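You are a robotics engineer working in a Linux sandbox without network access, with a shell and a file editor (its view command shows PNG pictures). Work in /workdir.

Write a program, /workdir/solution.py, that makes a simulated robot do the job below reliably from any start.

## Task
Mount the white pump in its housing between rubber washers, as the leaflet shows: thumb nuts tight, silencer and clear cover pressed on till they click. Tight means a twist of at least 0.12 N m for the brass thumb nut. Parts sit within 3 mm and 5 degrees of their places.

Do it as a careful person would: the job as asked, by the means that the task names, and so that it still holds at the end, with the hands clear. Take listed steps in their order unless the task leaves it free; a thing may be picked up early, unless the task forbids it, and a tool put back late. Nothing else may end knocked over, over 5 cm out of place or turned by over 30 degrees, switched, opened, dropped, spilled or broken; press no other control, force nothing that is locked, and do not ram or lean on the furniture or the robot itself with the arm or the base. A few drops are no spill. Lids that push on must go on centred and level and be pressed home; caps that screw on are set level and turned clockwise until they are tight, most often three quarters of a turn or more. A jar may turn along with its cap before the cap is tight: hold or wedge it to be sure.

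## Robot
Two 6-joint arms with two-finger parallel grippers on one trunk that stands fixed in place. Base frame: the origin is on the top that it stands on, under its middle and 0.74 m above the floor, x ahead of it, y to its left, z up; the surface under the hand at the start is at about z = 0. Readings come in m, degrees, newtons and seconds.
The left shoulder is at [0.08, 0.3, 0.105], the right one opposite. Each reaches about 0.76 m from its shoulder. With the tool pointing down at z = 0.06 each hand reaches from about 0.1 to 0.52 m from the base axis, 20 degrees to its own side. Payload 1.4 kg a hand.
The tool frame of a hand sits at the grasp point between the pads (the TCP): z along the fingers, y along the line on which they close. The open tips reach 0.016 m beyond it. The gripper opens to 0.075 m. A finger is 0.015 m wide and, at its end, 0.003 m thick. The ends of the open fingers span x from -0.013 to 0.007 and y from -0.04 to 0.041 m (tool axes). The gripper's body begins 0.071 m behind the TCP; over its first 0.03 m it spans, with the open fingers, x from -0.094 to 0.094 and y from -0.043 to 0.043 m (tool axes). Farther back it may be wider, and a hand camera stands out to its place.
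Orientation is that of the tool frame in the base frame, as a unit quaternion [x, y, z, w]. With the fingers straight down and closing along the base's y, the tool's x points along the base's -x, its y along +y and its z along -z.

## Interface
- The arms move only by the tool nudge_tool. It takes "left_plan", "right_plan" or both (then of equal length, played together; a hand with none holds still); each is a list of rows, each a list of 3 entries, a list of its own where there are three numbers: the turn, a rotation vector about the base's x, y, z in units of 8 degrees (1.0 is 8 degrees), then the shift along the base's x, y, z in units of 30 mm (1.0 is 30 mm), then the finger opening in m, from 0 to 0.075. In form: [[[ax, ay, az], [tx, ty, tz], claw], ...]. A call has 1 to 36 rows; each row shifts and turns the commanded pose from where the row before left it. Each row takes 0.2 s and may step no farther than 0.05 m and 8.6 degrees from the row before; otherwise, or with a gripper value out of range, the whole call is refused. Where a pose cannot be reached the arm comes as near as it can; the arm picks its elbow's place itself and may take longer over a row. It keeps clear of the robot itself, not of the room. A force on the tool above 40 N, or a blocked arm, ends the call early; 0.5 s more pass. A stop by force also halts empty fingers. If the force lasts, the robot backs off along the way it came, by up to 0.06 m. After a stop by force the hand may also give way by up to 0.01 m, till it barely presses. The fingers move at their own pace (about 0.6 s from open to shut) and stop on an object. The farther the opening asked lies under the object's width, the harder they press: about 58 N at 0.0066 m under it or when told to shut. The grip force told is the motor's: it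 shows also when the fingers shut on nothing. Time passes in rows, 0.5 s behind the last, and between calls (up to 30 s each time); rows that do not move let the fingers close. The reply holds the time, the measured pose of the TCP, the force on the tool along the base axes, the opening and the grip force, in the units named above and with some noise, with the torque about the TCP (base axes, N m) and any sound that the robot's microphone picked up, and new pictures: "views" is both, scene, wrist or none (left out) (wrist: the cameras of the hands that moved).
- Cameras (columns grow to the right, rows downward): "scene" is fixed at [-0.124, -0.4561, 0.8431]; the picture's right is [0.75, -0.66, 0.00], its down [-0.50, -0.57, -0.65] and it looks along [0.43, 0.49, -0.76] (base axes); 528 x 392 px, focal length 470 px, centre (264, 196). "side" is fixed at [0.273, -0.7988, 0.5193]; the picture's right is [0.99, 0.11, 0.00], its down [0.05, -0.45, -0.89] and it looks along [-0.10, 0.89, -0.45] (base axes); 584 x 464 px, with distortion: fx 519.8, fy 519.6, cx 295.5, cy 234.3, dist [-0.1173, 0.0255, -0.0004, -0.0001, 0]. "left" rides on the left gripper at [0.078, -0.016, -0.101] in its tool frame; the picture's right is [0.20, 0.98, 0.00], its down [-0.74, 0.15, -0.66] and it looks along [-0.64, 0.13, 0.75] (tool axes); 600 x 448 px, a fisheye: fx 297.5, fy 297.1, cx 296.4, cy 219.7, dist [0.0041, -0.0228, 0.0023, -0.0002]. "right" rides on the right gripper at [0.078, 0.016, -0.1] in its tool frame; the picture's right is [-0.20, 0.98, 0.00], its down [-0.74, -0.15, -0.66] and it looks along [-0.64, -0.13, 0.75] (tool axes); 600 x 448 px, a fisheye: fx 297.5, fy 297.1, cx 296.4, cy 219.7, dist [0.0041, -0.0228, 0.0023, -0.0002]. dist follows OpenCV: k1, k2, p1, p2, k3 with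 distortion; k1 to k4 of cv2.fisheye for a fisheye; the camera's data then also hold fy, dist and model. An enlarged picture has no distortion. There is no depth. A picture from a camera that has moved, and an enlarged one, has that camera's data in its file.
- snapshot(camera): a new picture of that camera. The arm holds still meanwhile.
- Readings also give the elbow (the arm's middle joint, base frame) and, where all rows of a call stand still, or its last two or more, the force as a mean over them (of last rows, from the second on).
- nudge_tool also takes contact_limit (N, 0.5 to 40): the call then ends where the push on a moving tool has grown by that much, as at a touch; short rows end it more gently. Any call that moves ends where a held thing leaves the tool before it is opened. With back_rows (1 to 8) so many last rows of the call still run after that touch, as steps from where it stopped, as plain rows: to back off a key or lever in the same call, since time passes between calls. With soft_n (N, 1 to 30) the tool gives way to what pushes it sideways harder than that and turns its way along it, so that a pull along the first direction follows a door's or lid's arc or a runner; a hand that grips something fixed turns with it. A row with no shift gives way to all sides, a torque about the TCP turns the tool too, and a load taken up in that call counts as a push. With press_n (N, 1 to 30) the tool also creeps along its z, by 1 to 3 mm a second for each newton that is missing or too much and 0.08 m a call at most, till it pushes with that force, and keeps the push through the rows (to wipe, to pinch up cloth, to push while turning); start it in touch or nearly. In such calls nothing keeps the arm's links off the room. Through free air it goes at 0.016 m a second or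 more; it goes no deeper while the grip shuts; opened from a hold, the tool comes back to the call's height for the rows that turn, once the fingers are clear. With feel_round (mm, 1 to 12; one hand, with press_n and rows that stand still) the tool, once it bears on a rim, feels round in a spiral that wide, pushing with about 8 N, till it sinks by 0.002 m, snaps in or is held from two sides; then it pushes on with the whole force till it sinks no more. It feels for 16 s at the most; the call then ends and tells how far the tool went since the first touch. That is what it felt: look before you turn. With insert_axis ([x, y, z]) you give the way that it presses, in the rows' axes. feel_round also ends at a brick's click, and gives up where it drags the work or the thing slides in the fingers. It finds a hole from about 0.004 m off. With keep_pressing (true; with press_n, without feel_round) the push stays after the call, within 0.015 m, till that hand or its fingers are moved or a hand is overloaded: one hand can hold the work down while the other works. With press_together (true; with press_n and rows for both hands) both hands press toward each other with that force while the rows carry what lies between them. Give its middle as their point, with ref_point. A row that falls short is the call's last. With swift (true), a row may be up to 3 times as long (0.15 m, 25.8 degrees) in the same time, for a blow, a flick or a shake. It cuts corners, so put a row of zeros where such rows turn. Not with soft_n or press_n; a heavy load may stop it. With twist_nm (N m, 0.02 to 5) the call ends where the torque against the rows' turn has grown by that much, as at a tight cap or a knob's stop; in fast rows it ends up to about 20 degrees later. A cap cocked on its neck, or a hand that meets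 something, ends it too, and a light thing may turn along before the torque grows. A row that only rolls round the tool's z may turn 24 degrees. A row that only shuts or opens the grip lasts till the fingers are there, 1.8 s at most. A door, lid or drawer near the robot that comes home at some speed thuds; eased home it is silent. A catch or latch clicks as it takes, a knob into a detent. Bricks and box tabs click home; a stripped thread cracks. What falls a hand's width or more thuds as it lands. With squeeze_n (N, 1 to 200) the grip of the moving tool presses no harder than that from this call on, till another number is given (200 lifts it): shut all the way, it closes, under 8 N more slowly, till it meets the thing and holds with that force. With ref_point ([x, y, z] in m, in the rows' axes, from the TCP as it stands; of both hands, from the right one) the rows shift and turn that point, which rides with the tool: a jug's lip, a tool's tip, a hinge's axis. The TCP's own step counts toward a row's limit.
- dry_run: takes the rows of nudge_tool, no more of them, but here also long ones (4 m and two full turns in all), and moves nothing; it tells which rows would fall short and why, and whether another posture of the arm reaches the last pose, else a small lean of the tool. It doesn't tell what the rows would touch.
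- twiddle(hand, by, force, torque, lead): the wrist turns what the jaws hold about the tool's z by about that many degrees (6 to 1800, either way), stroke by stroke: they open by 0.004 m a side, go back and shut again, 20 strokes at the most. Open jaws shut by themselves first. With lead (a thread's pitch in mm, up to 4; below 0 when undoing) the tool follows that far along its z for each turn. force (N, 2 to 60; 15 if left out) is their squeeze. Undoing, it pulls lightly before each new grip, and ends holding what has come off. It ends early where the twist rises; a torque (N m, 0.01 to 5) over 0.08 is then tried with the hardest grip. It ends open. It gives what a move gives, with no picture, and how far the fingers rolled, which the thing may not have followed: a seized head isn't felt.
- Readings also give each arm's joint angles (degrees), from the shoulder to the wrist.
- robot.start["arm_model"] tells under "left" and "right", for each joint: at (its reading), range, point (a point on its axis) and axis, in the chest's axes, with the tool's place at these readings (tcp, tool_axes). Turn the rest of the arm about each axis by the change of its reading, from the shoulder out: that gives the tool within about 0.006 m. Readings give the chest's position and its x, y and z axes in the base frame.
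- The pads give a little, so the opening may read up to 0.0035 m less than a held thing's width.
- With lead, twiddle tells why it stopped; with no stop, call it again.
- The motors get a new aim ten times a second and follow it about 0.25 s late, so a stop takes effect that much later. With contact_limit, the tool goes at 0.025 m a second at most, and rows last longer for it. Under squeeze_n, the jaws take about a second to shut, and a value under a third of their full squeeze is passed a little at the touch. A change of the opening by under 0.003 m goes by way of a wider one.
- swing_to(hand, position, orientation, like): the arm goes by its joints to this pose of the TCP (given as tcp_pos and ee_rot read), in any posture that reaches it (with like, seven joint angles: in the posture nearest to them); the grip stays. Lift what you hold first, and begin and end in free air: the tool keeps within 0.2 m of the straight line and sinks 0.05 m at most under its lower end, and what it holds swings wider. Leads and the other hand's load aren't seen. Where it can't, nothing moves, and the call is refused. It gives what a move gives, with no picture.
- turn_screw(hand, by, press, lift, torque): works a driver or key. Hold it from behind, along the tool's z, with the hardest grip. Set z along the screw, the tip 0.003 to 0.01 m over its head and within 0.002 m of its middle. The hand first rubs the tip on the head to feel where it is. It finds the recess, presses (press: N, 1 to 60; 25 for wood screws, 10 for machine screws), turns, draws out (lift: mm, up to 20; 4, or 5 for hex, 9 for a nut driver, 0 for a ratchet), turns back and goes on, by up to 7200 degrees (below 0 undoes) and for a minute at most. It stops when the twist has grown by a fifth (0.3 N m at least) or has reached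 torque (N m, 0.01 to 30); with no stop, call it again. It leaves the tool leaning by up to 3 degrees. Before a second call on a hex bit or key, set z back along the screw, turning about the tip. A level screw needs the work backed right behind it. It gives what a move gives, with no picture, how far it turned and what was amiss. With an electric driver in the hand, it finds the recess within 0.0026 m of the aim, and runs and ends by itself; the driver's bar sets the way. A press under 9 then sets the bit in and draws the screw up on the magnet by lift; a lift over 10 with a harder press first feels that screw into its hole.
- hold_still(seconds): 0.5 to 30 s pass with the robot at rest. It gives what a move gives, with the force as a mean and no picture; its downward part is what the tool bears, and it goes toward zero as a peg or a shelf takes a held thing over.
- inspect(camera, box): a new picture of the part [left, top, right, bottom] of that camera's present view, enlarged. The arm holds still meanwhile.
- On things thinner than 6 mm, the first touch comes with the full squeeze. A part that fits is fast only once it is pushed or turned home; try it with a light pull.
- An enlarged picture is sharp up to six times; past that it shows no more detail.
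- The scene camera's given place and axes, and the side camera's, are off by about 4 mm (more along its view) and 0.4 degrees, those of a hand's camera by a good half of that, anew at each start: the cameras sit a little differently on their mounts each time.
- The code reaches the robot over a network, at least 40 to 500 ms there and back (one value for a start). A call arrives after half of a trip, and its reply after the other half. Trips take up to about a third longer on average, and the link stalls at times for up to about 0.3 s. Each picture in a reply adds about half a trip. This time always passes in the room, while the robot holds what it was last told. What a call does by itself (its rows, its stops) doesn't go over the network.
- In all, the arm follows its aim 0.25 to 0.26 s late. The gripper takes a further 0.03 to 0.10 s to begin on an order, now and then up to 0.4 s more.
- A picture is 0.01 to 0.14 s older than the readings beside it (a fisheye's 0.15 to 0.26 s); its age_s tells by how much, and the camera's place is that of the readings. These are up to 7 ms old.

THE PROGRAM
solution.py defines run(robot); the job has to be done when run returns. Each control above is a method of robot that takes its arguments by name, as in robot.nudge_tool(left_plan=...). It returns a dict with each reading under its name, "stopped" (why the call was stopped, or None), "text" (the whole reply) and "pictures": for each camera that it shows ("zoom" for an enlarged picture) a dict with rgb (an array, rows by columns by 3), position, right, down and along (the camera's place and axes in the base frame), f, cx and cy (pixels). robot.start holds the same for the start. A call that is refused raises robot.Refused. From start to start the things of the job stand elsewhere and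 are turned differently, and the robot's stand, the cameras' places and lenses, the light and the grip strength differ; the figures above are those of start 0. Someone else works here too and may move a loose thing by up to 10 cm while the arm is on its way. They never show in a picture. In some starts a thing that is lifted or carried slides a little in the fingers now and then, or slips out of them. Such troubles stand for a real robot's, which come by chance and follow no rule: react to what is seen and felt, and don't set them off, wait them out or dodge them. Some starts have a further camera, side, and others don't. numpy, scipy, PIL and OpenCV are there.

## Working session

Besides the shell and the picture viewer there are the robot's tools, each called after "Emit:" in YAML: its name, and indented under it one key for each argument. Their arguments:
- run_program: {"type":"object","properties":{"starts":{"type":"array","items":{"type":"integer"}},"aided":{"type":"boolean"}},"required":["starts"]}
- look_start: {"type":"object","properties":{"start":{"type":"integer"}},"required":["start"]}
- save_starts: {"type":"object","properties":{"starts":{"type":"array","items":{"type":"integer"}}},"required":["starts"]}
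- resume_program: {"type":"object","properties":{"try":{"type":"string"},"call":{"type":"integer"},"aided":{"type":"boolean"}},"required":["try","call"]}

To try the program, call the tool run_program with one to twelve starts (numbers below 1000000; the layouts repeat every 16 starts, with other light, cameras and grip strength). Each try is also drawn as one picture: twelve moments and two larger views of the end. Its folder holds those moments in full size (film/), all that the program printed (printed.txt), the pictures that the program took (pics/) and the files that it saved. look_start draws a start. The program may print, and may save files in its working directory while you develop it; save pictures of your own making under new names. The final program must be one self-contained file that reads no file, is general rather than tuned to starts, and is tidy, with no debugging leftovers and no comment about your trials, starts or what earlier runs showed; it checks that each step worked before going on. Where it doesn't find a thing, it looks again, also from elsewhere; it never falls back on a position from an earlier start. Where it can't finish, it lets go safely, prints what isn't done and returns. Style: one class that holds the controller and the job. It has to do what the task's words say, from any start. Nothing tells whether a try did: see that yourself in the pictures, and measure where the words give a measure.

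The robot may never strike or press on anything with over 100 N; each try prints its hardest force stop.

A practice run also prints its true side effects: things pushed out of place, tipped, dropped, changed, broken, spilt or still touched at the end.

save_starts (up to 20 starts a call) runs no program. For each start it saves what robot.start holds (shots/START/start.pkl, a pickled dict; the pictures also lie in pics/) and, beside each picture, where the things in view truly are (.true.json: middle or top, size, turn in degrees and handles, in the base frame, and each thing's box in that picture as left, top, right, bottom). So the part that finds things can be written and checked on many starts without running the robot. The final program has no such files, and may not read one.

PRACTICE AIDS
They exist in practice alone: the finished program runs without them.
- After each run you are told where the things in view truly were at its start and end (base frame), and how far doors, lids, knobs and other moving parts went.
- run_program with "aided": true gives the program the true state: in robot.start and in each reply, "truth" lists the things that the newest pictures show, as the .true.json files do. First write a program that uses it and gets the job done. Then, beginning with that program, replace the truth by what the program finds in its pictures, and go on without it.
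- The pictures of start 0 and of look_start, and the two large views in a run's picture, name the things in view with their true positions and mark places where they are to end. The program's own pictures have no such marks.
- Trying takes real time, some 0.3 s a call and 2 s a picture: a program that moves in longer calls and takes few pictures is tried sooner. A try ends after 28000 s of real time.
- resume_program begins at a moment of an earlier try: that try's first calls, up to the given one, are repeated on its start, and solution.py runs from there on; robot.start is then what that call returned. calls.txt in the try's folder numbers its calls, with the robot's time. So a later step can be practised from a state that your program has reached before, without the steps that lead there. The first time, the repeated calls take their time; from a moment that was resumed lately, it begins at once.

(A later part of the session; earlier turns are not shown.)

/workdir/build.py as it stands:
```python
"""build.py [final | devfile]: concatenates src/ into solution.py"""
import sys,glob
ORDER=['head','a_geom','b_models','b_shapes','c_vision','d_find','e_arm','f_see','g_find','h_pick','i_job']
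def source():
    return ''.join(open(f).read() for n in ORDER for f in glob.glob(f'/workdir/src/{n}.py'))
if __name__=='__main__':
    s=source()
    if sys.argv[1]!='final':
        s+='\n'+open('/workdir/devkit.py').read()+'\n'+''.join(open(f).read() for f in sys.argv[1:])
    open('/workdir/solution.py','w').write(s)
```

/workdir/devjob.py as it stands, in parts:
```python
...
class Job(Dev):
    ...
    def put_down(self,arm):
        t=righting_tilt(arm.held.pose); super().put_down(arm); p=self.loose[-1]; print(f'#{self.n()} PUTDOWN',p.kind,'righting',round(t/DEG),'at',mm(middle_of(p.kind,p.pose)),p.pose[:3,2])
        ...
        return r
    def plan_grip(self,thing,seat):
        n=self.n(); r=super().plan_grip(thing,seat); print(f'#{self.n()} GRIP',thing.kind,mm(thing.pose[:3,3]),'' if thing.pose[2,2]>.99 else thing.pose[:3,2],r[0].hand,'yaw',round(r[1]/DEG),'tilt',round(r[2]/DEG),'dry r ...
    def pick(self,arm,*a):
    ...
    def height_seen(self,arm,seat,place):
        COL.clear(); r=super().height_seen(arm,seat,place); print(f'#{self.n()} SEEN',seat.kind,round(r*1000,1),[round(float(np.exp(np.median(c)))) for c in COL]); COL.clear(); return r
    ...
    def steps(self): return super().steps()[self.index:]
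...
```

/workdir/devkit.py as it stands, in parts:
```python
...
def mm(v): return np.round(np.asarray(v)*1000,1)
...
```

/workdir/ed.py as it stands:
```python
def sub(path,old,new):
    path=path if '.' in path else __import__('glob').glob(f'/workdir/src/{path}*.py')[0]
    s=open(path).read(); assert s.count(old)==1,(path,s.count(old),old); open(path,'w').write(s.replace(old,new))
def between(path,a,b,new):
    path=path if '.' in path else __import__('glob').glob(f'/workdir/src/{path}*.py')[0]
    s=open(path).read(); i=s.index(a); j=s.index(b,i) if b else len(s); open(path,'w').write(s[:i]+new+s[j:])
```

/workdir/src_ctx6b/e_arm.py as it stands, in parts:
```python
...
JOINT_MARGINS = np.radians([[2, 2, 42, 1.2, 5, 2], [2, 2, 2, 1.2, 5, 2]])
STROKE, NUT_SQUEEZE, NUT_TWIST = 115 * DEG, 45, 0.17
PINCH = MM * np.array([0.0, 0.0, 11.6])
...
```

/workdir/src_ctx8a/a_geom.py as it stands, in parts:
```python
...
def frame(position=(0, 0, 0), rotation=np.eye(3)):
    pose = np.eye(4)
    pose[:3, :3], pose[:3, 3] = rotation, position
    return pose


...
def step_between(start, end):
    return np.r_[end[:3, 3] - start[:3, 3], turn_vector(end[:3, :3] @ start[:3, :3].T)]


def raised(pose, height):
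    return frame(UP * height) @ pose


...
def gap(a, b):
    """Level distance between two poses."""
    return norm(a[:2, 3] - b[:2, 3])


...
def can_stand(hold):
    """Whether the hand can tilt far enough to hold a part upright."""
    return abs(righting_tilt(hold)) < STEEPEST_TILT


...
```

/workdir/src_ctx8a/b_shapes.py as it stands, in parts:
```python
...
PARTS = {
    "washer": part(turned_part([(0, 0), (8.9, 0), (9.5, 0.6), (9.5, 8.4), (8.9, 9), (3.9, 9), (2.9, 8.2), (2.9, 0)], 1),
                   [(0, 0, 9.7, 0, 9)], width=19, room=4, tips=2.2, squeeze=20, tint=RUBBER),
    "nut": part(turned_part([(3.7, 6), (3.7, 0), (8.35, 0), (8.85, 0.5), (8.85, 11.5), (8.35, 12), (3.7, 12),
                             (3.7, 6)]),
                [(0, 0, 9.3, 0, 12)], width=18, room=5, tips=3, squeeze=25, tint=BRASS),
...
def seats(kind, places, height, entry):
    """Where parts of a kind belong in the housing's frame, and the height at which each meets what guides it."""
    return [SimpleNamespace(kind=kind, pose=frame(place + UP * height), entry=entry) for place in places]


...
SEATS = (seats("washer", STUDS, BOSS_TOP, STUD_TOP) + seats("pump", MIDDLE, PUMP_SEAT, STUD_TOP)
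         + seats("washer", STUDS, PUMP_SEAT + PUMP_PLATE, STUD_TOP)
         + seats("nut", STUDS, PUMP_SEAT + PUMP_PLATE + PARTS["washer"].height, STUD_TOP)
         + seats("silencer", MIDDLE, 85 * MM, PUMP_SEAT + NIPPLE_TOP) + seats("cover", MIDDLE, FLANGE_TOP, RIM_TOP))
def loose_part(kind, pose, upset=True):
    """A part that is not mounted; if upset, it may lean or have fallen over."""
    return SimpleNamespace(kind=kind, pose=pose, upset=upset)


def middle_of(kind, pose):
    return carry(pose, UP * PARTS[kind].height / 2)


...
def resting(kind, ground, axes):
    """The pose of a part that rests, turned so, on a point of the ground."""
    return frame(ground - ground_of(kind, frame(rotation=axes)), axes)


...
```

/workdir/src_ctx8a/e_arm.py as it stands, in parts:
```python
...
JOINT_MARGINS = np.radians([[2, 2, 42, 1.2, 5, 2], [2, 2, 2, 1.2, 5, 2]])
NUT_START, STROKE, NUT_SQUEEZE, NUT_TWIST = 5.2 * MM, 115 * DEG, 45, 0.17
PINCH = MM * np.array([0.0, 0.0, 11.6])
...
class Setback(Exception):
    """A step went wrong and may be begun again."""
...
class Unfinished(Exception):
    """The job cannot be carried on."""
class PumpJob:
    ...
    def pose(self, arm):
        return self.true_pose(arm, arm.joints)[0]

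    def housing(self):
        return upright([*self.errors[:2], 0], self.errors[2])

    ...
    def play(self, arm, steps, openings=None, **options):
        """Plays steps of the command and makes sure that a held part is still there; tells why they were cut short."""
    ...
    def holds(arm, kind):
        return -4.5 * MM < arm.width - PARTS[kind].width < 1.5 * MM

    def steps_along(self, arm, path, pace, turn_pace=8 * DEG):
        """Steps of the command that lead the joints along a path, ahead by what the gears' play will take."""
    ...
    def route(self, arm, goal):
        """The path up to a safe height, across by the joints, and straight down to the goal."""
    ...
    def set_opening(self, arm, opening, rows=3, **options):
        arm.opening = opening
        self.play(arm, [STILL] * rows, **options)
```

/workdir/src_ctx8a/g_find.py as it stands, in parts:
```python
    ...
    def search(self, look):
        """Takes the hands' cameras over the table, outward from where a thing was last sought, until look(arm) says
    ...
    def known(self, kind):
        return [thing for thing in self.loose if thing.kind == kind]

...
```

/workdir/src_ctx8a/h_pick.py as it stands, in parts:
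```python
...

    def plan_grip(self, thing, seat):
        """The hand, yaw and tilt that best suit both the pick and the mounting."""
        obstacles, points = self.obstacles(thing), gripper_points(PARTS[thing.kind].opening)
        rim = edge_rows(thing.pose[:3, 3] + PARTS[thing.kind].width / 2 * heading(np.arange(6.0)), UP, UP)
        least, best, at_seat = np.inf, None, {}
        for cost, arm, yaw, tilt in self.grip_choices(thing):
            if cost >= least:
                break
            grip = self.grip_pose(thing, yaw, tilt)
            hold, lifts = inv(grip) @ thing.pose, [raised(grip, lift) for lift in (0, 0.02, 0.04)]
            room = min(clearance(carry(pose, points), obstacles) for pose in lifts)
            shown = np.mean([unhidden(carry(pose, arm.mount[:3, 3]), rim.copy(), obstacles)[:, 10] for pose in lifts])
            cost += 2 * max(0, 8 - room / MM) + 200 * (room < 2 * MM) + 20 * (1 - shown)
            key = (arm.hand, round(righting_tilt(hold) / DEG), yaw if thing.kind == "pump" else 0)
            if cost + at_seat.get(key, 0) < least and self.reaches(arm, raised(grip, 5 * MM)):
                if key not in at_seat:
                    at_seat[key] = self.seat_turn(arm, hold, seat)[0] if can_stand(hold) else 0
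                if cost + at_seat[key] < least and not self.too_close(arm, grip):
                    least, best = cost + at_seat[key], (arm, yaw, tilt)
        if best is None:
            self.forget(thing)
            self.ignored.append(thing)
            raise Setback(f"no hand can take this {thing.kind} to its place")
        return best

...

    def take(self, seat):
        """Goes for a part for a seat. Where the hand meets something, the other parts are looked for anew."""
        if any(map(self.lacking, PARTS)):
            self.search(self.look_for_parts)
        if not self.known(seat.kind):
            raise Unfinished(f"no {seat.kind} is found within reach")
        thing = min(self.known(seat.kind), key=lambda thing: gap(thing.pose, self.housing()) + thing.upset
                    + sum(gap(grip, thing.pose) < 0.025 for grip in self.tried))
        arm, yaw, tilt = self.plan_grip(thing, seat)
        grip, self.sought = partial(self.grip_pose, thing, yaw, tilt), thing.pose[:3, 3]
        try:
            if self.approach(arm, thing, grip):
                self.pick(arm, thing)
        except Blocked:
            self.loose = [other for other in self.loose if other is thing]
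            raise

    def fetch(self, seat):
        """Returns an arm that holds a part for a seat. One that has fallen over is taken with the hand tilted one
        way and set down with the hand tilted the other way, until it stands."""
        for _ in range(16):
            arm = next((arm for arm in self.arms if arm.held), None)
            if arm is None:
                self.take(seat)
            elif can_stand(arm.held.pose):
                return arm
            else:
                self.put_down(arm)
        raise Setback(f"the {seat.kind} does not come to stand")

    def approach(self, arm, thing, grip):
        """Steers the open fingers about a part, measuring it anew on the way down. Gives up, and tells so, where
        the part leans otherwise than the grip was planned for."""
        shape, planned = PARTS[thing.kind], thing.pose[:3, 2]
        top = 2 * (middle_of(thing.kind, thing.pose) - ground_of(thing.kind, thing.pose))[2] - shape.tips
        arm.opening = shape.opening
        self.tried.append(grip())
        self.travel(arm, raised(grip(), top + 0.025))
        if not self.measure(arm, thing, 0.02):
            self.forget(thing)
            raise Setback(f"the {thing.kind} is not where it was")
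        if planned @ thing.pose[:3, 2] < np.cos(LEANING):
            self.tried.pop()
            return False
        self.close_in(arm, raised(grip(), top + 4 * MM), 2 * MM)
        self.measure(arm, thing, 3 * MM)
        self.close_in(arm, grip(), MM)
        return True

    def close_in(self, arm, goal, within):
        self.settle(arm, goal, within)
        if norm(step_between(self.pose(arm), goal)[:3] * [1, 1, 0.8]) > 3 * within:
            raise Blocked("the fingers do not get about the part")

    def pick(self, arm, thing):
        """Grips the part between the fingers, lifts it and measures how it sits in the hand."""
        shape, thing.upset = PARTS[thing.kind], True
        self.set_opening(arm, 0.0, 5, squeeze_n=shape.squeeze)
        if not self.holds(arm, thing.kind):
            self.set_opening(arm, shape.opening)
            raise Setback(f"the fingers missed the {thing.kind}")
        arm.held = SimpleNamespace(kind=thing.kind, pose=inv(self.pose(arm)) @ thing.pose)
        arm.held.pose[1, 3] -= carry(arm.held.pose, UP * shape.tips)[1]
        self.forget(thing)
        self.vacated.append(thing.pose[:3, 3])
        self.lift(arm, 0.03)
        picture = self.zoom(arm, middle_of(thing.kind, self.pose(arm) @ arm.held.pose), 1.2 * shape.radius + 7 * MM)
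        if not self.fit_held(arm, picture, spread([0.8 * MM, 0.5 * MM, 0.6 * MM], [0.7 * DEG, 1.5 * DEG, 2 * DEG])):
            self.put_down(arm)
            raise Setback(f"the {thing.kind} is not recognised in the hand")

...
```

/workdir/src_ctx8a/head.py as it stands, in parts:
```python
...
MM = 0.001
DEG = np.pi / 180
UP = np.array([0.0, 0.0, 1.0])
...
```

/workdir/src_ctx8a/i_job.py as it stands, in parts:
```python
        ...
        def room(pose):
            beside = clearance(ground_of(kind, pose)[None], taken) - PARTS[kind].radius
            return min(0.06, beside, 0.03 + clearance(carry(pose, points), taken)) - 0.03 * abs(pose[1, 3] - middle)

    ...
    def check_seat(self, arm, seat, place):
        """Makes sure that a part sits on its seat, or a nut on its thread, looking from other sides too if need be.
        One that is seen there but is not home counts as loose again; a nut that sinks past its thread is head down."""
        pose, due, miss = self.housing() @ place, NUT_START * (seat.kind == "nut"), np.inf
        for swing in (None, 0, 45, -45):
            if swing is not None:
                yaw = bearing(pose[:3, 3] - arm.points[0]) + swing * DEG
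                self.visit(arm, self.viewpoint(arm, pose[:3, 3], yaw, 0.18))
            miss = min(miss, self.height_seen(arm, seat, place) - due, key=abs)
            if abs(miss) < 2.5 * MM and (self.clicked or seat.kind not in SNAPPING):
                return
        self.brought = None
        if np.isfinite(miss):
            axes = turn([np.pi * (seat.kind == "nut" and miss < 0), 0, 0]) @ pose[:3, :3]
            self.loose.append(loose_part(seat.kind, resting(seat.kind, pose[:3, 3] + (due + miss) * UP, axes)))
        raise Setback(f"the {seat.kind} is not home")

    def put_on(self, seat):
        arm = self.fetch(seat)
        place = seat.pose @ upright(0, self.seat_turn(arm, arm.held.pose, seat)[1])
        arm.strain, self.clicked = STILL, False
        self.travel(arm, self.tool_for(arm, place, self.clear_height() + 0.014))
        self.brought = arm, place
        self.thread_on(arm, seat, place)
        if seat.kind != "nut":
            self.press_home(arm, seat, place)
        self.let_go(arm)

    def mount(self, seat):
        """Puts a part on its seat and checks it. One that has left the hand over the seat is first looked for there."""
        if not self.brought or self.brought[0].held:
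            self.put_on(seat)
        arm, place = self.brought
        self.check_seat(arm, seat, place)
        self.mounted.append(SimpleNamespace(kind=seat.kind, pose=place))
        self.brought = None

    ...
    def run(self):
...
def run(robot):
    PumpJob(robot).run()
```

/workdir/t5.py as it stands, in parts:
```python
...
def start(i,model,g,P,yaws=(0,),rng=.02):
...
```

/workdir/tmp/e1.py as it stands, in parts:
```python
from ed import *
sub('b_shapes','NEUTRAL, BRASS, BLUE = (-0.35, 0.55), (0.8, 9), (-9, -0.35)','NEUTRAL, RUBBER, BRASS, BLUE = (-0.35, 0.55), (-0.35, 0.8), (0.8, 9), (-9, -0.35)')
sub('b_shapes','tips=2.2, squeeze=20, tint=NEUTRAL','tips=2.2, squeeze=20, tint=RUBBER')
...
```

```bash
cd /workdir && cat > tmp/e2.py <<'EOF'
from ed import *
sub('h_','''        """The hand, yaw and tilt that best suit both the pick and the mounting."""
''','''        """The hand, yaw and tilt that best suit both the pick and the mounting, and whether the hand has room."""
        seat = next(seat for seat in SEATS[len(self.mounted):] if seat.kind == thing.kind)
''')
sub('h_','def plan_grip(self, thing, seat):','def plan_grip(self, thing):')
sub('h_','least, best = cost + at_seat[key], (arm, yaw, tilt)','least, best = cost + at_seat[key], (arm, yaw, tilt, room >= 2 * MM)')
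between('h_','    def take(self, seat):','        grip, self.sought =','''    def take(self, kind):
        """Goes for a part of a kind, or first for a neighbour that leaves the hand no room. Where the hand meets
        something, the other parts are looked for anew."""
        if any(map(self.lacking, PARTS)):
            self.search(self.look_for_parts)
        if not self.known(kind):
            raise Unfinished(f"no {kind} is found within reach")
        thing = min(self.known(kind), key=lambda thing: gap(thing.pose, self.housing()) + thing.upset
                    + sum(gap(grip, thing.pose) < 0.025 for grip in self.tried))
        arm, yaw, tilt, free = self.plan_grip(thing)
        near = [other for other in self.loose if 0 < gap(other.pose, thing.pose) < PARTS[other.kind].radius + 0.06]
        if near and not free:
            thing = min(near, key=lambda other: gap(other.pose, thing.pose) - 2 * PARTS[other.kind].radius)
            arm, yaw, tilt, _ = self.plan_grip(thing)
''')
between('h_','    def fetch(self, seat):','    def approach','''    def fetch(self, kind):
        """Returns an arm that holds a part of a kind. One that has fallen over is taken with the hand tilted one
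        way and set down with the hand tilted the other way, until it stands."""
        for _ in range(16):
            arm = next((arm for arm in self.arms if arm.held), None)
            if arm is None:
                self.take(kind)
            elif arm.held.kind == kind and can_stand(arm.held.pose):
                return arm
            else:
                self.put_down(arm)
        raise Setback(f"the {kind} does not come to stand")

''')
sub('i_','arm = self.fetch(seat)','arm = self.fetch(seat.kind)')
sub('h_','''        if norm(step_between(self.pose(arm), goal)[:3] * [1, 1, 0.8]) > 3 * within:
''','''        if np.hypot(gap(self.pose(arm), goal), 0.8 * max(0, self.pose(arm)[2, 3] - goal[2, 3])) > 3 * within:
''')
sub('h_','''        if not self.holds(arm, thing.kind):
            self.set_opening(arm, shape.opening)
            raise Setback(f"the fingers missed the {thing.kind}")''','''        if not self.holds(arm, thing.kind) or arm.width > shape.width:
            self.set_opening(arm, shape.opening)
            raise Setback(f"the fingers have not closed on the {thing.kind} alone")''')
sub('i_','SimpleNamespace(kind=seat.kind, pose=place))','SimpleNamespace(kind=seat.kind, pose=raised(place, seat.proud)))')
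sub('i_','pose, due, miss = self.housing() @ place, NUT_START * (seat.kind == "nut"), np.inf','pose, miss = self.housing() @ place, np.inf')
sub('i_','self.height_seen(arm, seat, place) - due, key=abs)','self.height_seen(arm, seat, place) - seat.proud, key=abs)')
sub('i_','''            self.loose.append(loose_part(seat.kind, resting(seat.kind, pose[:3, 3] + (due + miss) * UP, axes)))''','''            self.loose.append(loose_part(seat.kind, resting(seat.kind, pose[:3, 3] + (seat.proud + miss) * UP, axes)))''')
sub('b_shapes','''    """Where parts of a kind belong in the housing's frame, and the height at which each meets what guides it."""
    return [SimpleNamespace(kind=kind, pose=frame(place + UP * height), entry=entry) for place in places]''','''    """Where parts of a kind belong in the housing's frame, the height at which each meets what guides it, and how
    far it stands proud until it is screwed down."""
    return [SimpleNamespace(kind=kind, pose=frame(place + UP * height), entry=entry, proud=5.2 * MM * (kind == "nut"))
            for place in places]''')
sub('e_','NUT_START, STROKE, NUT_SQUEEZE, NUT_TWIST = 5.2 * MM, 115 * DEG, 45, 0.17','STROKE, NUT_SQUEEZE, NUT_TWIST = 115 * DEG, 45, 0.17')
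sub('devjob.py','''    def plan_grip(self,thing,seat):
        n=self.n(); r=super().plan_grip(thing,seat);''','''    def plan_grip(self,thing):
        n=self.n(); r=super().plan_grip(thing);''')
sub('devjob.py',"'dry runs',self.n()-n)","'dry runs',self.n()-n,'' if r[3] else 'CRAMPED')")
EOF
PYTHONPATH=. python tmp/e2.py && awk 'length>120' src/*.py; grep -h "left the tool" runs/02[0-39]*/printed.txt runs/02[39]*/log.txt runs/030*/log.txt 2>/dev/null | grep -v stroke | wc -l; python - <<'EOF'
import re,glob
for f in sorted(glob.glob('/workdir/runs/02[0-2]*/printed.txt')+glob.glob('/workdir/runs/02[39]*/log.txt')+glob.glob('/workdir/runs/030*/log.txt')):
    L=open(f).read().split('\n'); st=''; ev=[]
    for i,l in enumerate(L):
        if 'STATE' in l: st=l.split('==')[-1][:22]
        if 'left the tool' in l and 'tighten' not in st and 'nudge_tool stopped' in l:
            prev=[x for x in L[max(0,i-12):i] if re.match(r'#\d+ (HELD|SINK|LINED|settle|PUTDOWN|STIR)',x)]
            ev.append((st,l.split()[0],re.search(r'row \d+',l)[0],prev[-1][:12] if prev else ''))
    if ev: print(f.split('/')[-2],ev)
EOF
```

```text
20
023_start59 [(' 13 mount a nut t=356 ', '#295', 'row 8', '#294 HELD w ')]
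029_start57 [(' 10 mount a nut t=374 ', '#256', 'row 5', '#254 settle ')]
029_start58 [(' 6 mount a pump t=258 ', '#167', 'row 10', '#166 HELD w ')]
029_start59 [(' 6 mount a pump t=259 ', '#237', 'row 5', '#235 settle ')]
030_start49 [(' 11 mount a nut t=457 ', '#333', 'row 5', '#331 settle '), (' 11 mount a nut t=457 ', '#406', 'row 17', '#402 settle '), (' 12 mount a nut t=695 ', '#502', 'row 10', '#501 HELD w ')]
```

```bash
cd /workdir && cat > x15.py <<'EOF'
# whole job with parts let go in mid travel
NAMES={'nut':'brass thumb nut','silencer':'blue silencer','washer':'thick rubber washer','pump':'white pump','cover':'clear pump cover'}
class XJob(Job):
    def truth(self,kind,pose):
        T=self.robot.log[-1][2].get('truth')
        if isinstance(T,dict): T=T.get('things')
        T=[t for t in T or [] if t['name']==NAMES[kind]]
        if not T: return 'no truth'
        t=min(T,key=lambda t:norm(np.array(t['centre'])-pose[:3,3])); return f"TRUTH {mm(t['centre'])} tilt {t['tilt']} yaw {t['yaw']}"
    def measure(self,arm,thing,search):
        r=super().measure(arm,thing,search)
        if thing.upset: print(f'#{self.n()} MEAS',thing.kind,r,mm(middle_of(thing.kind,thing.pose)),thing.pose[:3,2],self.truth(thing.kind,thing.pose))
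        return r
    def go(self,arm,goal):
        k=len(self.mounted)
        if arm.held and k in self.drops and gap(goal,self.housing())<.08:
            self.drops.remove(k); steps=self.steps_along(arm,self.route(arm,goal),.03); n=int(self.rng.integers(5,max(7,int(.8*len(steps))))); steps=steps[:n+2]
            wide=min(.075,PARTS[arm.held.kind].width+.012); op=[arm.opening]*n+[wide]*2; arm.opening=wide; kind=arm.held.kind
            try: self.play(arm,steps,op[:len(steps)])
            finally: print('DROP',kind,mm(self.pose(arm)[:3,3]),'row',n)
        return super().go(arm,goal)
def main(robot):
    j=XJob(robot); j.rng=np.random.default_rng(int(robot.start['right_tcp_pos'][0]*1e4+robot.start['left_tcp_pos'][2]*1e6))
    j.drops=[3,3,int(j.rng.integers(7,10)),10,11,11]
    j.run()
EOF
python build.py devjob.py x15.py && python -c "import solution"
```

```text
(no output)
```

Emit:
run_program:
  starts: [52,65,66,67,69,71,73,75]
  aided: true

```text
start 52: the program ran to its end; ended at 1312 s after 688 calls; force stops 0; side effects: none; picture: runs/031_start52/film.png
truly, at the start (base frame, m): thick rubber washer middle [0.244, 0.184, 0.01], turned -93.0 degrees; thick rubber washer middle [0.241, 0.142, 0.01], turned -93.0 degrees; thick rubber washer middle [0.239, 0.1, 0.01], turned -93.0 degrees; thick rubber washer middle [0.286, 0.181, 0.01], turned -93.0 degrees; thick rubber washer middle [0.283, 0.14, 0.01], turned -93.0 degrees; thick rubber washer middle [0.281, 0.098, 0.01], turned -93.0 degrees; white pump middle [0.39, 0.133, 0.012], turned 165.0 degrees; brass thumb nut middle [0.328, -0.122, 0.006], turned -112.0 degrees; brass thumb nut middle [0.214, -0.226, 0.006], turned 102.0 degrees; brass thumb nut middle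 [0.179, -0.174, 0.006], turned -96.0 degrees; blue silencer middle [0.356, -0.357, 0.008], turned 111.0 degrees; clear pump cover middle [0.363, -0.228, 0.036], turned -103.0 degrees; yellow washer carrier middle [0.262, 0.141, 0.006], turned -93.0 degrees; black pump housing middle [0.32, -0.02, 0.056], turned -90.0 degrees; leaflet middle [0.606, -0.014, 0.133], turned -88.0 degrees
truly, at the end (base frame, m): thick rubber washer middle [0.299, -0.057, 0.075], turned -120.0 degrees; thick rubber washer middle [0.363, -0.02, 0.075], turned -117.0 degrees; thick rubber washer middle [0.299, 0.017, 0.063], turned -76.0 degrees; thick rubber washer middle [0.298, 0.017, 0.075], turned -115.0 degrees; thick rubber washer middle [0.298, -0.056, 0.063], turned -120.0 degrees; thick rubber washer middle [0.362, -0.02, 0.063], turned -84.0 degrees; white pump middle [0.314, -0.011, 0.079], turned 30.0 degrees; brass thumb nut middle [0.363, -0.02, 0.085], turned -123.0 degrees; brass thumb nut middle [0.298, 0.018, 0.085], turned 107.0 degrees; brass thumb nut middle [0.298, -0.057, 0.085], turned -137.0 degrees; blue silencer middle [0.32, -0.02, 0.093], turned -95.0 degrees; clear pump cover middle [0.36, -0.11, 0.064], turned -88.0 degrees; yellow washer carrier middle [0.261, 0.14, 0.006], turned -94.0 degrees; black pump housing middle [0.32, -0.02, 0.056], turned -90.0 degrees
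DROP pump [384.1  93.1 143.5] row 13
mount a pump: the pump slipped out of the fingers
DROP pump [371.4  63.6 147.2] row 5
mount a pump: the pump slipped out of the fingers
DROP nut [ 227.  -119.1  162.5] row 8
mount a nut: the nut slipped out of the fingers
DROP silencer [ 384.7 -264.5  147.3] row 8
mount a silencer: the silencer slipped out of the fingers
DROP cover [ 353.8 -100.   202.7] row 9
mount a cover: the cover slipped out of the fingers
Stopped: no cover is found within reach. Not done: mount a cover.
calls 689 pics 258 real 2109 cpu 112

start 65: the program ran to its end; ended at 899 s after 556 calls; force stops 0; side effects: none; picture: runs/031_start65/film.png
truly, at the start (base frame, m): thick rubber washer middle [0.182, 0.235, 0.01], turned -58.0 degrees; thick rubber washer middle [0.204, 0.199, 0.01], turned -58.0 degrees; thick rubber washer middle [0.226, 0.164, 0.01], turned -58.0 degrees; thick rubber washer middle [0.218, 0.257, 0.01], turned -58.0 degrees; thick rubber washer middle [0.24, 0.221, 0.01], turned -58.0 degrees; thick rubber washer middle [0.262, 0.186, 0.01], turned -58.0 degrees; white pump middle [0.389, 0.264, 0.012], turned -53.0 degrees; brass thumb nut middle [0.17, -0.119, 0.006], turned -58.0 degrees; brass thumb nut middle [0.327, -0.136, 0.006], turned -69.0 degrees; brass thumb nut middle [0.242, -0.185, 0.006], turned -53.0 degrees; blue silencer middle [0.124, -0.181, 0.008], turned 158.0 degrees; clear pump cover middle [0.355, -0.24, 0.036], turned 96.0 degrees; yellow washer carrier middle [0.222, 0.21, 0.006], turned -58.0 degrees; black pump housing middle [0.32, -0.02, 0.056], turned -90.0 degrees; leaflet middle [0.617, -0.037, 0.133], turned -90.0 degrees
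truly, at the end (base frame, m): thick rubber washer middle [0.182, 0.237, 0.01], turned -58.0 degrees; thick rubber washer middle [0.299, -0.057, 0.063], turned -166.0 degrees; thick rubber washer middle [0.362, -0.019, 0.063], turned 38.0 degrees; thick rubber washer middle [0.218, 0.259, 0.01], turned -58.0 degrees; thick rubber washer middle [0.389, 0.37, 0.005], turned -15.0 degrees; thick rubber washer middle [0.298, 0.017, 0.063], turned -77.0 degrees; white pump middle [0.315, -0.03, 0.08], turned 151.0 degrees; brass thumb nut middle [0.17, -0.119, 0.006], turned -58.0 degrees; brass thumb nut middle [0.327, -0.136, 0.006], turned -69.0 degrees; brass thumb nut middle [0.242, -0.185, 0.006], turned -53.0 degrees; blue silencer middle [0.124, -0.181, 0.008], turned 158.0 degrees; clear pump cover middle [0.355, -0.24, 0.036], turned 96.0 degrees; yellow washer carrier middle [0.222, 0.213, 0.006], turned -58.0 degrees; black pump housing middle [0.32, -0.02, 0.056], turned -89.0 degrees
DROP pump [359.   37.  148.6] row 12
mount a pump: the pump slipped out of the fingers
DROP pump [344.9  38.9 144.4] row 25
mount a pump: the pump slipped out of the fingers
mount a washer: the washer does not get over its place
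mount a washer: the washer does not get over its place
mount a washer: the washer does not get over its place
mount a washer: the washer does not get over its place
mount a washer: the washer does not get over its place
mount a washer: the washer does not get over its place
mount a washer: the washer does not get over its place
mount a washer: the washer does not get over its place
mount a washer: the washer does not get over its place
mount a washer: the washer does not get over its place
Stopped: could not mount a washer. Not done: mount a washer, mount a washer, mount a washer, mount a nut, mount a nut, mount a nut, tighten a nut, tighten a nut, tighten a nut, mount a silencer, mount
calls 557 pics 160 real 1347 cpu 73

start 66: the program ran to its end; ended at 1417 s after 830 calls; force stops 0; side effects: none; picture: runs/031_start66/film.png
truly, at the start (base frame, m): thick rubber washer middle [0.28, 0.191, 0.01], turned -82.0 degrees; thick rubber washer middle [0.286, 0.149, 0.01], turned -82.0 degrees; thick rubber washer middle [0.292, 0.108, 0.01], turned -82.0 degrees; thick rubber washer middle [0.336, 0.206, 0.01], turned -82.0 degrees; thick rubber washer middle [0.327, 0.155, 0.01], turned -82.0 degrees; thick rubber washer middle [0.333, 0.114, 0.01], turned -82.0 degrees; white pump middle [0.442, 0.198, 0.012], turned -84.0 degrees; brass thumb nut middle [0.371, -0.15, 0.006], turned -106.0 degrees; brass thumb nut middle [0.197, -0.107, 0.006], turned -55.0 degrees; brass thumb nut middle [0.223, -0.203, 0.006], turned 146.0 degrees; blue silencer middle [0.183, -0.252, 0.008], turned -96.0 degrees; clear pump cover middle [0.414, -0.275, 0.036], turned -112.0 degrees; yellow washer carrier middle [0.307, 0.152, 0.006], turned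 -82.0 degrees; black pump housing middle [0.32, -0.02, 0.056], turned -90.0 degrees; leaflet middle [0.614, -0.02, 0.133], turned -90.0 degrees
truly, at the end (base frame, m): thick rubber washer middle [0.298, 0.017, 0.075], turned -127.0 degrees; thick rubber washer middle [0.299, -0.057, 0.063], turned 168.0 degrees; thick rubber washer middle [0.363, -0.019, 0.063], turned -146.0 degrees; thick rubber washer middle [0.299, -0.057, 0.075], turned -45.0 degrees; thick rubber washer middle [0.363, -0.019, 0.075], turned 170.0 degrees; thick rubber washer middle [0.298, 0.017, 0.063], turned -97.0 degrees; white pump middle [0.315, -0.029, 0.079], turned 151.0 degrees; brass thumb nut middle [0.363, -0.019, 0.085], turned -124.0 degrees; brass thumb nut middle [0.299, -0.058, 0.085], turned 162.0 degrees; brass thumb nut middle [0.298, 0.017, 0.085], turned 128.0 degrees; blue silencer middle [0.32, -0.019, 0.093], turned -76.0 degrees; clear pump cover middle [0.378, -0.104, 0.064], turned -85.0 degrees; yellow washer carrier middle [0.304, 0.155, 0.006], turned -83.0 degrees; black pump housing middle [0.32, -0.02, 0.056], turned -89.0 degrees
DROP pump [400.   94.4 146.1] row 7
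mount a pump: the pump slipped out of the fingers
DROP pump [339.4  -8.  149.4] row 9
mount a pump: the pump slipped out of the fingers
DROP nut [268.9 -31.  139.9] row 8
mount a nut: the nut slipped out of the fingers
mount a nut: the fingers do not get about the part
mount a nut: the nut is not home
DROP silencer [ 210.7 -231.9  160.9] row 6
mount a silencer: the silencer slipped out of the fingers
DROP cover [ 369.6 -101.   201.3] row 11
mount a cover: the cover slipped out of the fingers
DROP cover [359.4 -81.2 199.2] row 7
mount a cover: the cover slipped out of the fingers
Stopped: no cover is found within reach. Not done: mount a cover.
calls 831 pics 301 real 2298 cpu 165

start 67: the program ran to its end; ended at 451 s after 248 calls; force stops 0; side effects: none; picture: runs/031_start67/film.png
truly, at the start (base frame, m): thick rubber washer middle [0.228, 0.25, 0.01], turned -110.0 degrees; thick rubber washer middle [0.213, 0.21, 0.01], turned -110.0 degrees; thick rubber washer middle [0.198, 0.171, 0.01], turned -110.0 degrees; thick rubber washer middle [0.267, 0.235, 0.01], turned -110.0 degrees; thick rubber washer middle [0.252, 0.196, 0.01], turned -110.0 degrees; thick rubber washer middle [0.238, 0.156, 0.01], turned -110.0 degrees; white pump middle [0.414, 0.151, 0.012], turned 159.0 degrees; brass thumb nut middle [0.276, -0.169, 0.006], turned -106.0 degrees; brass thumb nut middle [0.119, -0.171, 0.006], turned -55.0 degrees; brass thumb nut middle [0.195, -0.22, 0.006], turned -107.0 degrees; blue silencer middle [0.144, -0.337, 0.008], turned -113.0 degrees; clear pump cover middle [0.435, -0.214, 0.036], turned -89.0 degrees; yellow washer carrier middle [0.233, 0.203, 0.006], turned -110.0 degrees; black pump housing middle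 [0.32, -0.02, 0.056], turned -90.0 degrees; leaflet middle [0.619, -0.041, 0.133], turned -90.0 degrees
truly, at the end (base frame, m): thick rubber washer middle [0.227, 0.25, 0.01], turned -111.0 degrees; thick rubber washer middle [0.212, 0.21, 0.01], turned -111.0 degrees; thick rubber washer middle [0.266, 0.235, 0.01], turned -111.0 degrees; thick rubber washer middle [0.298, 0.017, 0.063], turned -131.0 degrees; thick rubber washer middle [0.362, -0.02, 0.063], turned -116.0 degrees; white pump middle [0.388, 0.013, 0.02], turned -116.0 degrees; brass thumb nut middle [0.276, -0.169, 0.006], turned -106.0 degrees; brass thumb nut middle [0.119, -0.171, 0.006], turned -55.0 degrees; brass thumb nut middle [0.195, -0.22, 0.006], turned -107.0 degrees; blue silencer middle [0.144, -0.337, 0.008], turned -113.0 degrees; clear pump cover middle [0.435, -0.214, 0.036], turned -89.0 degrees; yellow washer carrier middle [0.232, 0.203, 0.006], turned -111.0 degrees; black pump housing middle [0.32, -0.02, 0.056], turned -90.0 degrees
DROP pump [373.3  35.9 143.7] row 23
mount a pump: the pump slipped out of the fingers
Stopped: no pump is found within reach. Not done: mount a pump, mount a washer, mount a washer, mount a washer, mount a nut, mount a nut, mount a nut, tighten a nut, tighten a nut, tighten a nut, moun
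calls 249 pics 126 real 661 cpu 56

start 69: the program ran to its end; ended at 390 s after 230 calls; force stops 0; side effects: none; picture: runs/031_start69/film.png
truly, at the start (base frame, m): thick rubber washer middle [0.166, 0.175, 0.01], turned -86.0 degrees; thick rubber washer middle [0.169, 0.133, 0.01], turned -86.0 degrees; thick rubber washer middle [0.171, 0.091, 0.01], turned -86.0 degrees; thick rubber washer middle [0.208, 0.178, 0.01], turned -86.0 degrees; thick rubber washer middle [0.21, 0.136, 0.01], turned -86.0 degrees; thick rubber washer middle [0.213, 0.094, 0.01], turned -86.0 degrees; white pump middle [0.401, 0.085, 0.012], turned -62.0 degrees; brass thumb nut middle [0.195, -0.195, 0.006], turned 103.0 degrees; brass thumb nut middle [0.21, -0.279, 0.006], turned -69.0 degrees; brass thumb nut middle [0.263, -0.198, 0.006], turned -124.0 degrees; blue silencer middle [0.232, -0.41, 0.008], turned -114.0 degrees; clear pump cover middle [0.382, -0.293, 0.036], turned -84.0 degrees; black pump housing middle [0.32, -0.07, 0.056], turned -90.0 degrees; yellow washer carrier middle [0.189, 0.134, 0.006], turned -86.0 degrees; leaflet middle [0.618, -0.066, 0.133], turned -91.0 degrees
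truly, at the end (base frame, m): thick rubber washer middle [0.166, 0.174, 0.01], turned -86.0 degrees; thick rubber washer middle [0.169, 0.133, 0.01], turned -86.0 degrees; thick rubber washer middle [0.298, -0.033, 0.063], turned -110.0 degrees; thick rubber washer middle [0.208, 0.177, 0.01], turned -86.0 degrees; thick rubber washer middle [0.299, -0.107, 0.063], turned -56.0 degrees; thick rubber washer middle [0.363, -0.069, 0.063], turned -117.0 degrees; white pump middle [0.334, -0.02, 0.07], turned 3.0 degrees; brass thumb nut middle [0.195, -0.195, 0.006], turned 103.0 degrees; brass thumb nut middle [0.21, -0.279, 0.006], turned -69.0 degrees; brass thumb nut middle [0.263, -0.198, 0.006], turned -124.0 degrees; blue silencer middle [0.232, -0.41, 0.008], turned -114.0 degrees; clear pump cover middle [0.382, -0.293, 0.036], turned -84.0 degrees; yellow washer carrier middle [0.19, 0.134, 0.006], turned -86.0 degrees; black pump housing middle [0.32, -0.07, 0.056], turned -89.0 degrees
DROP pump [327.8 -43.2 143.2] row 16
mount a pump: the pump slipped out of the fingers
Stopped: no pump is found within reach. Not done: mount a pump, mount a washer, mount a washer, mount a washer, mount a nut, mount a nut, mount a nut, tighten a nut, tighten a nut, tighten a nut, moun
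calls 231 pics 117 real 596 cpu 50

start 71: the program ran to its end; ended at 485 s after 235 calls; force stops 0; side effects: none; picture: runs/031_start71/film.png
truly, at the start (base frame, m): thick rubber washer middle [0.157, 0.144, 0.01], turned -95.0 degrees; thick rubber washer middle [0.154, 0.102, 0.01], turned -95.0 degrees; thick rubber washer middle [0.15, 0.06, 0.01], turned -95.0 degrees; thick rubber washer middle [0.199, 0.14, 0.01], turned -95.0 degrees; thick rubber washer middle [0.196, 0.098, 0.01], turned -95.0 degrees; thick rubber washer middle [0.213, 0.061, 0.01], turned -16.0 degrees; white pump middle [0.35, 0.157, 0.012], turned -154.0 degrees; brass thumb nut middle [0.164, -0.159, 0.006], turned -71.0 degrees; brass thumb nut middle [0.172, -0.088, 0.006], turned -93.0 degrees; brass thumb nut middle [0.205, -0.226, 0.006], turned -72.0 degrees; blue silencer middle [0.328, -0.332, 0.008], turned -59.0 degrees; clear pump cover middle [0.356, -0.205, 0.036], turned -94.0 degrees; black pump housing middle [0.32, -0.02, 0.056], turned -90.0 degrees; leaflet middle [0.596, -0.056, 0.133], turned -86.0 degrees; yellow washer carrier middle [0.175, 0.1, 0.006], turned -95.0 degrees
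truly, at the end (base frame, m): thick rubber washer middle [0.158, 0.144, 0.01], turned -95.0 degrees; thick rubber washer middle [0.154, 0.102, 0.01], turned -95.0 degrees; thick rubber washer middle [0.298, -0.057, 0.063], turned -125.0 degrees; thick rubber washer middle [0.199, 0.14, 0.01], turned -95.0 degrees; thick rubber washer middle [0.299, 0.016, 0.063], turned -87.0 degrees; thick rubber washer middle [0.363, -0.02, 0.063], turned -86.0 degrees; white pump middle [0.366, 0.158, 0.008], turned 144.0 degrees; brass thumb nut middle [0.164, -0.159, 0.006], turned -71.0 degrees; brass thumb nut middle [0.172, -0.088, 0.006], turned -93.0 degrees; brass thumb nut middle [0.205, -0.226, 0.006], turned -72.0 degrees; blue silencer middle [0.328, -0.332, 0.008], turned -59.0 degrees; clear pump cover middle [0.356, -0.205, 0.036], turned -94.0 degrees; yellow washer carrier middle [0.175, 0.1, 0.006], turned -95.0 degrees; black pump housing middle [0.32, -0.02, 0.056], turned -90.0 degrees
DROP pump [336.7  18.9 150.8] row 11
mount a pump: the pump slipped out of the fingers
Stopped: no pump is found within reach. Not done: mount a pump, mount a washer, mount a washer, mount a washer, mount a nut, mount a nut, mount a nut, tighten a nut, tighten a nut, tighten a nut, moun
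calls 236 pics 131 real 681 cpu 56

start 73: the program ran to its end; ended at 681 s after 406 calls; force stops 0; side effects: none; picture: runs/031_start73/film.png
truly, at the start (base frame, m): thick rubber washer middle [0.143, 0.171, 0.01], turned -55.0 degrees; thick rubber washer middle [0.167, 0.137, 0.01], turned -55.0 degrees; thick rubber washer middle [0.174, 0.094, 0.01], turned 109.0 degrees; thick rubber washer middle [0.177, 0.195, 0.01], turned -55.0 degrees; thick rubber washer middle [0.201, 0.161, 0.01], turned -55.0 degrees; thick rubber washer middle [0.226, 0.127, 0.01], turned -55.0 degrees; white pump middle [0.421, 0.196, 0.012], turned -51.0 degrees; brass thumb nut middle [0.188, -0.05, 0.006], turned -37.0 degrees; brass thumb nut middle [0.262, -0.147, 0.006], turned -62.0 degrees; brass thumb nut middle [0.191, -0.218, 0.006], turned 159.0 degrees; blue silencer middle [0.388, -0.372, 0.008], turned -57.0 degrees; clear pump cover middle [0.377, -0.25, 0.036], turned -108.0 degrees; yellow washer carrier middle [0.184, 0.149, 0.006], turned -55.0 degrees; black pump housing middle [0.32, -0.02, 0.056], turned -90.0 degrees; leaflet middle [0.614, -0.02, 0.133], turned -90.0 degrees
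truly, at the end (base frame, m): thick rubber washer middle [0.298, -0.057, 0.075], turned -70.0 degrees; thick rubber washer middle [0.363, -0.021, 0.075], turned -87.0 degrees; thick rubber washer middle [0.298, 0.017, 0.063], turned 118.0 degrees; thick rubber washer middle [0.298, 0.017, 0.075], turned -77.0 degrees; thick rubber washer middle [0.298, -0.057, 0.063], turned 33.0 degrees; thick rubber washer middle [0.362, -0.021, 0.063], turned -63.0 degrees; white pump middle [0.314, -0.029, 0.08], turned 150.0 degrees; brass thumb nut middle [0.363, -0.02, 0.09], turned -72.0 degrees; brass thumb nut middle [0.289, -0.084, 0.012], turned 125.0 degrees; brass thumb nut middle [0.298, 0.017, 0.09], turned 119.0 degrees; blue silencer middle [0.388, -0.372, 0.008], turned -57.0 degrees; clear pump cover middle [0.377, -0.25, 0.036], turned -108.0 degrees; yellow washer carrier middle [0.185, 0.149, 0.006], turned -54.0 degrees; black pump housing middle [0.32, -0.02, 0.056], turned -90.0 degrees
DROP pump [380.5  62.9 148.8] row 8
mount a pump: the pump slipped out of the fingers
DROP pump [354.1  15.5 149.2] row 7
mount a pump: the pump slipped out of the fingers
mount a nut: the nut slipped out of the fingers
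mount a nut: the fingers do not get about the part
DROP nut [283.2 -91.3 147.8] row 12
mount a nut: the nut slipped out of the fingers
Stopped: no nut is found within reach. Not done: mount a nut, tighten a nut, tighten a nut, tighten a nut, mount a silencer, mount a cover.
calls 407 pics 156 real 1012 cpu 89

start 75: the program ran to its end; ended at 398 s after 269 calls; force stops 0; side effects: none; picture: runs/031_start75/film.png
truly, at the start (base frame, m): thick rubber washer middle [0.18, 0.236, 0.01], turned -94.0 degrees; thick rubber washer middle [0.177, 0.194, 0.01], turned -94.0 degrees; thick rubber washer middle [0.174, 0.152, 0.01], turned -94.0 degrees; thick rubber washer middle [0.222, 0.233, 0.01], turned -94.0 degrees; thick rubber washer middle [0.219, 0.191, 0.01], turned -94.0 degrees; thick rubber washer middle [0.216, 0.149, 0.01], turned -94.0 degrees; white pump middle [0.369, 0.322, 0.012], turned -60.0 degrees; brass thumb nut middle [0.173, -0.095, 0.006], turned -120.0 degrees; brass thumb nut middle [0.192, -0.151, 0.006], turned -77.0 degrees; brass thumb nut middle [0.309, -0.215, 0.006], turned 138.0 degrees; blue silencer middle [0.265, -0.174, 0.008], turned -119.0 degrees; clear pump cover middle [0.433, -0.225, 0.036], turned -92.0 degrees; yellow washer carrier middle [0.198, 0.192, 0.006], turned -94.0 degrees; black pump housing middle [0.32, 0.03, 0.056], turned -90.0 degrees; leaflet middle [0.614, 0.03, 0.133], turned -90.0 degrees
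truly, at the end (base frame, m): thick rubber washer middle [0.18, 0.237, 0.01], turned -95.0 degrees; thick rubber washer middle [0.176, 0.195, 0.01], turned -95.0 degrees; thick rubber washer middle [0.299, -0.008, 0.063], turned -95.0 degrees; thick rubber washer middle [0.222, 0.233, 0.01], turned -95.0 degrees; thick rubber washer middle [0.298, 0.066, 0.063], turned -106.0 degrees; thick rubber washer middle [0.362, 0.03, 0.063], turned 177.0 degrees; white pump middle [0.38, 0.116, 0.027], turned -77.0 degrees; brass thumb nut middle [0.173, -0.095, 0.006], turned -120.0 degrees; brass thumb nut middle [0.192, -0.151, 0.006], turned -77.0 degrees; brass thumb nut middle [0.309, -0.215, 0.006], turned 138.0 degrees; blue silencer middle [0.265, -0.174, 0.008], turned -119.0 degrees; clear pump cover middle [0.433, -0.225, 0.036], turned -92.0 degrees; yellow washer carrier middle [0.197, 0.193, 0.006], turned -95.0 degrees; black pump housing middle [0.32, 0.03, 0.056], turned -90.0 degrees
DROP pump [353.2  77.8 147.1] row 13
mount a pump: the pump slipped out of the fingers
Stopped: no pump is found within reach. Not done: mount a pump, mount a washer, mount a washer, mount a washer, mount a nut, mount a nut, mount a nut, tighten a nut, tighten a nut, tighten a nut, moun
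calls 270 pics 121 real 607 cpu 53
```

```bash
cd /workdir; cp -r src src_ctx8b; ls runs/031_start52/ runs/031_start52/film; python - <<'EOF'
import cv2,numpy as np,glob
ims=[]
for d in sorted(glob.glob('/workdir/runs/031*')):
    f=sorted(glob.glob(d+'/film/*'))
    im=cv2.imread([x for x in f if 'end' not in x][-1]); print(f[-3:],im.shape); ims.append(im)
EOF
```

```text
runs/031_start52/:
calls.txt
film
film.png
fit
log.pkl
log.txt
pics
printed.txt
solution.py
state_0000.pkl
state_0001.pkl
state_0002.pkl
state_0023.pkl
state_0069.pkl
state_0100.pkl
state_0121.pkl
state_0164.pkl
state_0200.pkl
state_0220.pkl
state_0246.pkl
state_0273.pkl
state_0317.pkl
state_0346.pkl
state_0400.pkl
state_0447.pkl
state_0499.pkl
state_0551.pkl
state_0687.pkl

runs/031_start52/film:
00_0s.png
01_39s.png
02_90s.png
03_135s.png
04_192s.png
05_316s.png
06_435s.png
07_667s.png
08_779s.png
09_912s.png
10_1132s.png
11_1312s.png
['/workdir/runs/031_start52/film/09_912s.png', '/workdir/runs/031_start52/film/10_1132s.png', '/workdir/runs/031_start52/film/11_1312s.png'] (400, 640, 3)
['/workdir/runs/031_start65/film/09_728s.png', '/workdir/runs/031_start65/film/10_809s.png', '/workdir/runs/031_start65/film/11_899s.png'] (400, 640, 3)
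['/workdir/runs/031_start66/film/09_1013s.png', '/workdir/runs/031_start66/film/10_1185s.png', '/workdir/runs/031_start66/film/11_1417s.png'] (400, 640, 3)
['/workdir/runs/031_start67/film/09_307s.png', '/workdir/runs/031_start67/film/10_363s.png', '/workdir/runs/031_start67/film/11_451s.png'] (400, 640, 3)
['/workdir/runs/031_start69/film/09_265s.png', '/workdir/runs/031_start69/film/10_333s.png', '/workdir/runs/031_start69/film/11_390s.png'] (400, 640, 3)
['/workdir/runs/031_start71/film/09_315s.png', '/workdir/runs/031_start71/film/10_390s.png', '/workdir/runs/031_start71/film/11_485s.png'] (400, 640, 3)
['/workdir/runs/031_start73/film/09_427s.png', '/workdir/runs/031_start73/film/10_567s.png', '/workdir/runs/031_start73/film/11_681s.png'] (400, 640, 3)
['/workdir/runs/031_start75/film/09_279s.png', '/workdir/runs/031_start75/film/10_336s.png', '/workdir/runs/031_start75/film/11_398s.png'] (400, 640, 3)
```

```bash
cd /workdir && python - <<'EOF'
import cv2,numpy as np,glob
ims=[]
for d in sorted(glob.glob('/workdir/runs/031*')):
    im=cv2.imread(d+'/film.png')
    f=sorted(glob.glob(d+'/film/*')); im=cv2.imread(f[-1])[100:340,190:450]; im=cv2.resize(im,None,fx=1.6,fy=1.6,interpolation=cv2.INTER_CUBIC); cv2.putText(im,d[-7:],(3,15),0,.6,(0,255,0),1,cv2.LINE_AA); ims.append(im)
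cv2.imwrite('tmp/m.png',np.vstack([np.hstack(ims[:4]),np.hstack(ims[4:])]))
EOF
```

```text
(no output)
```

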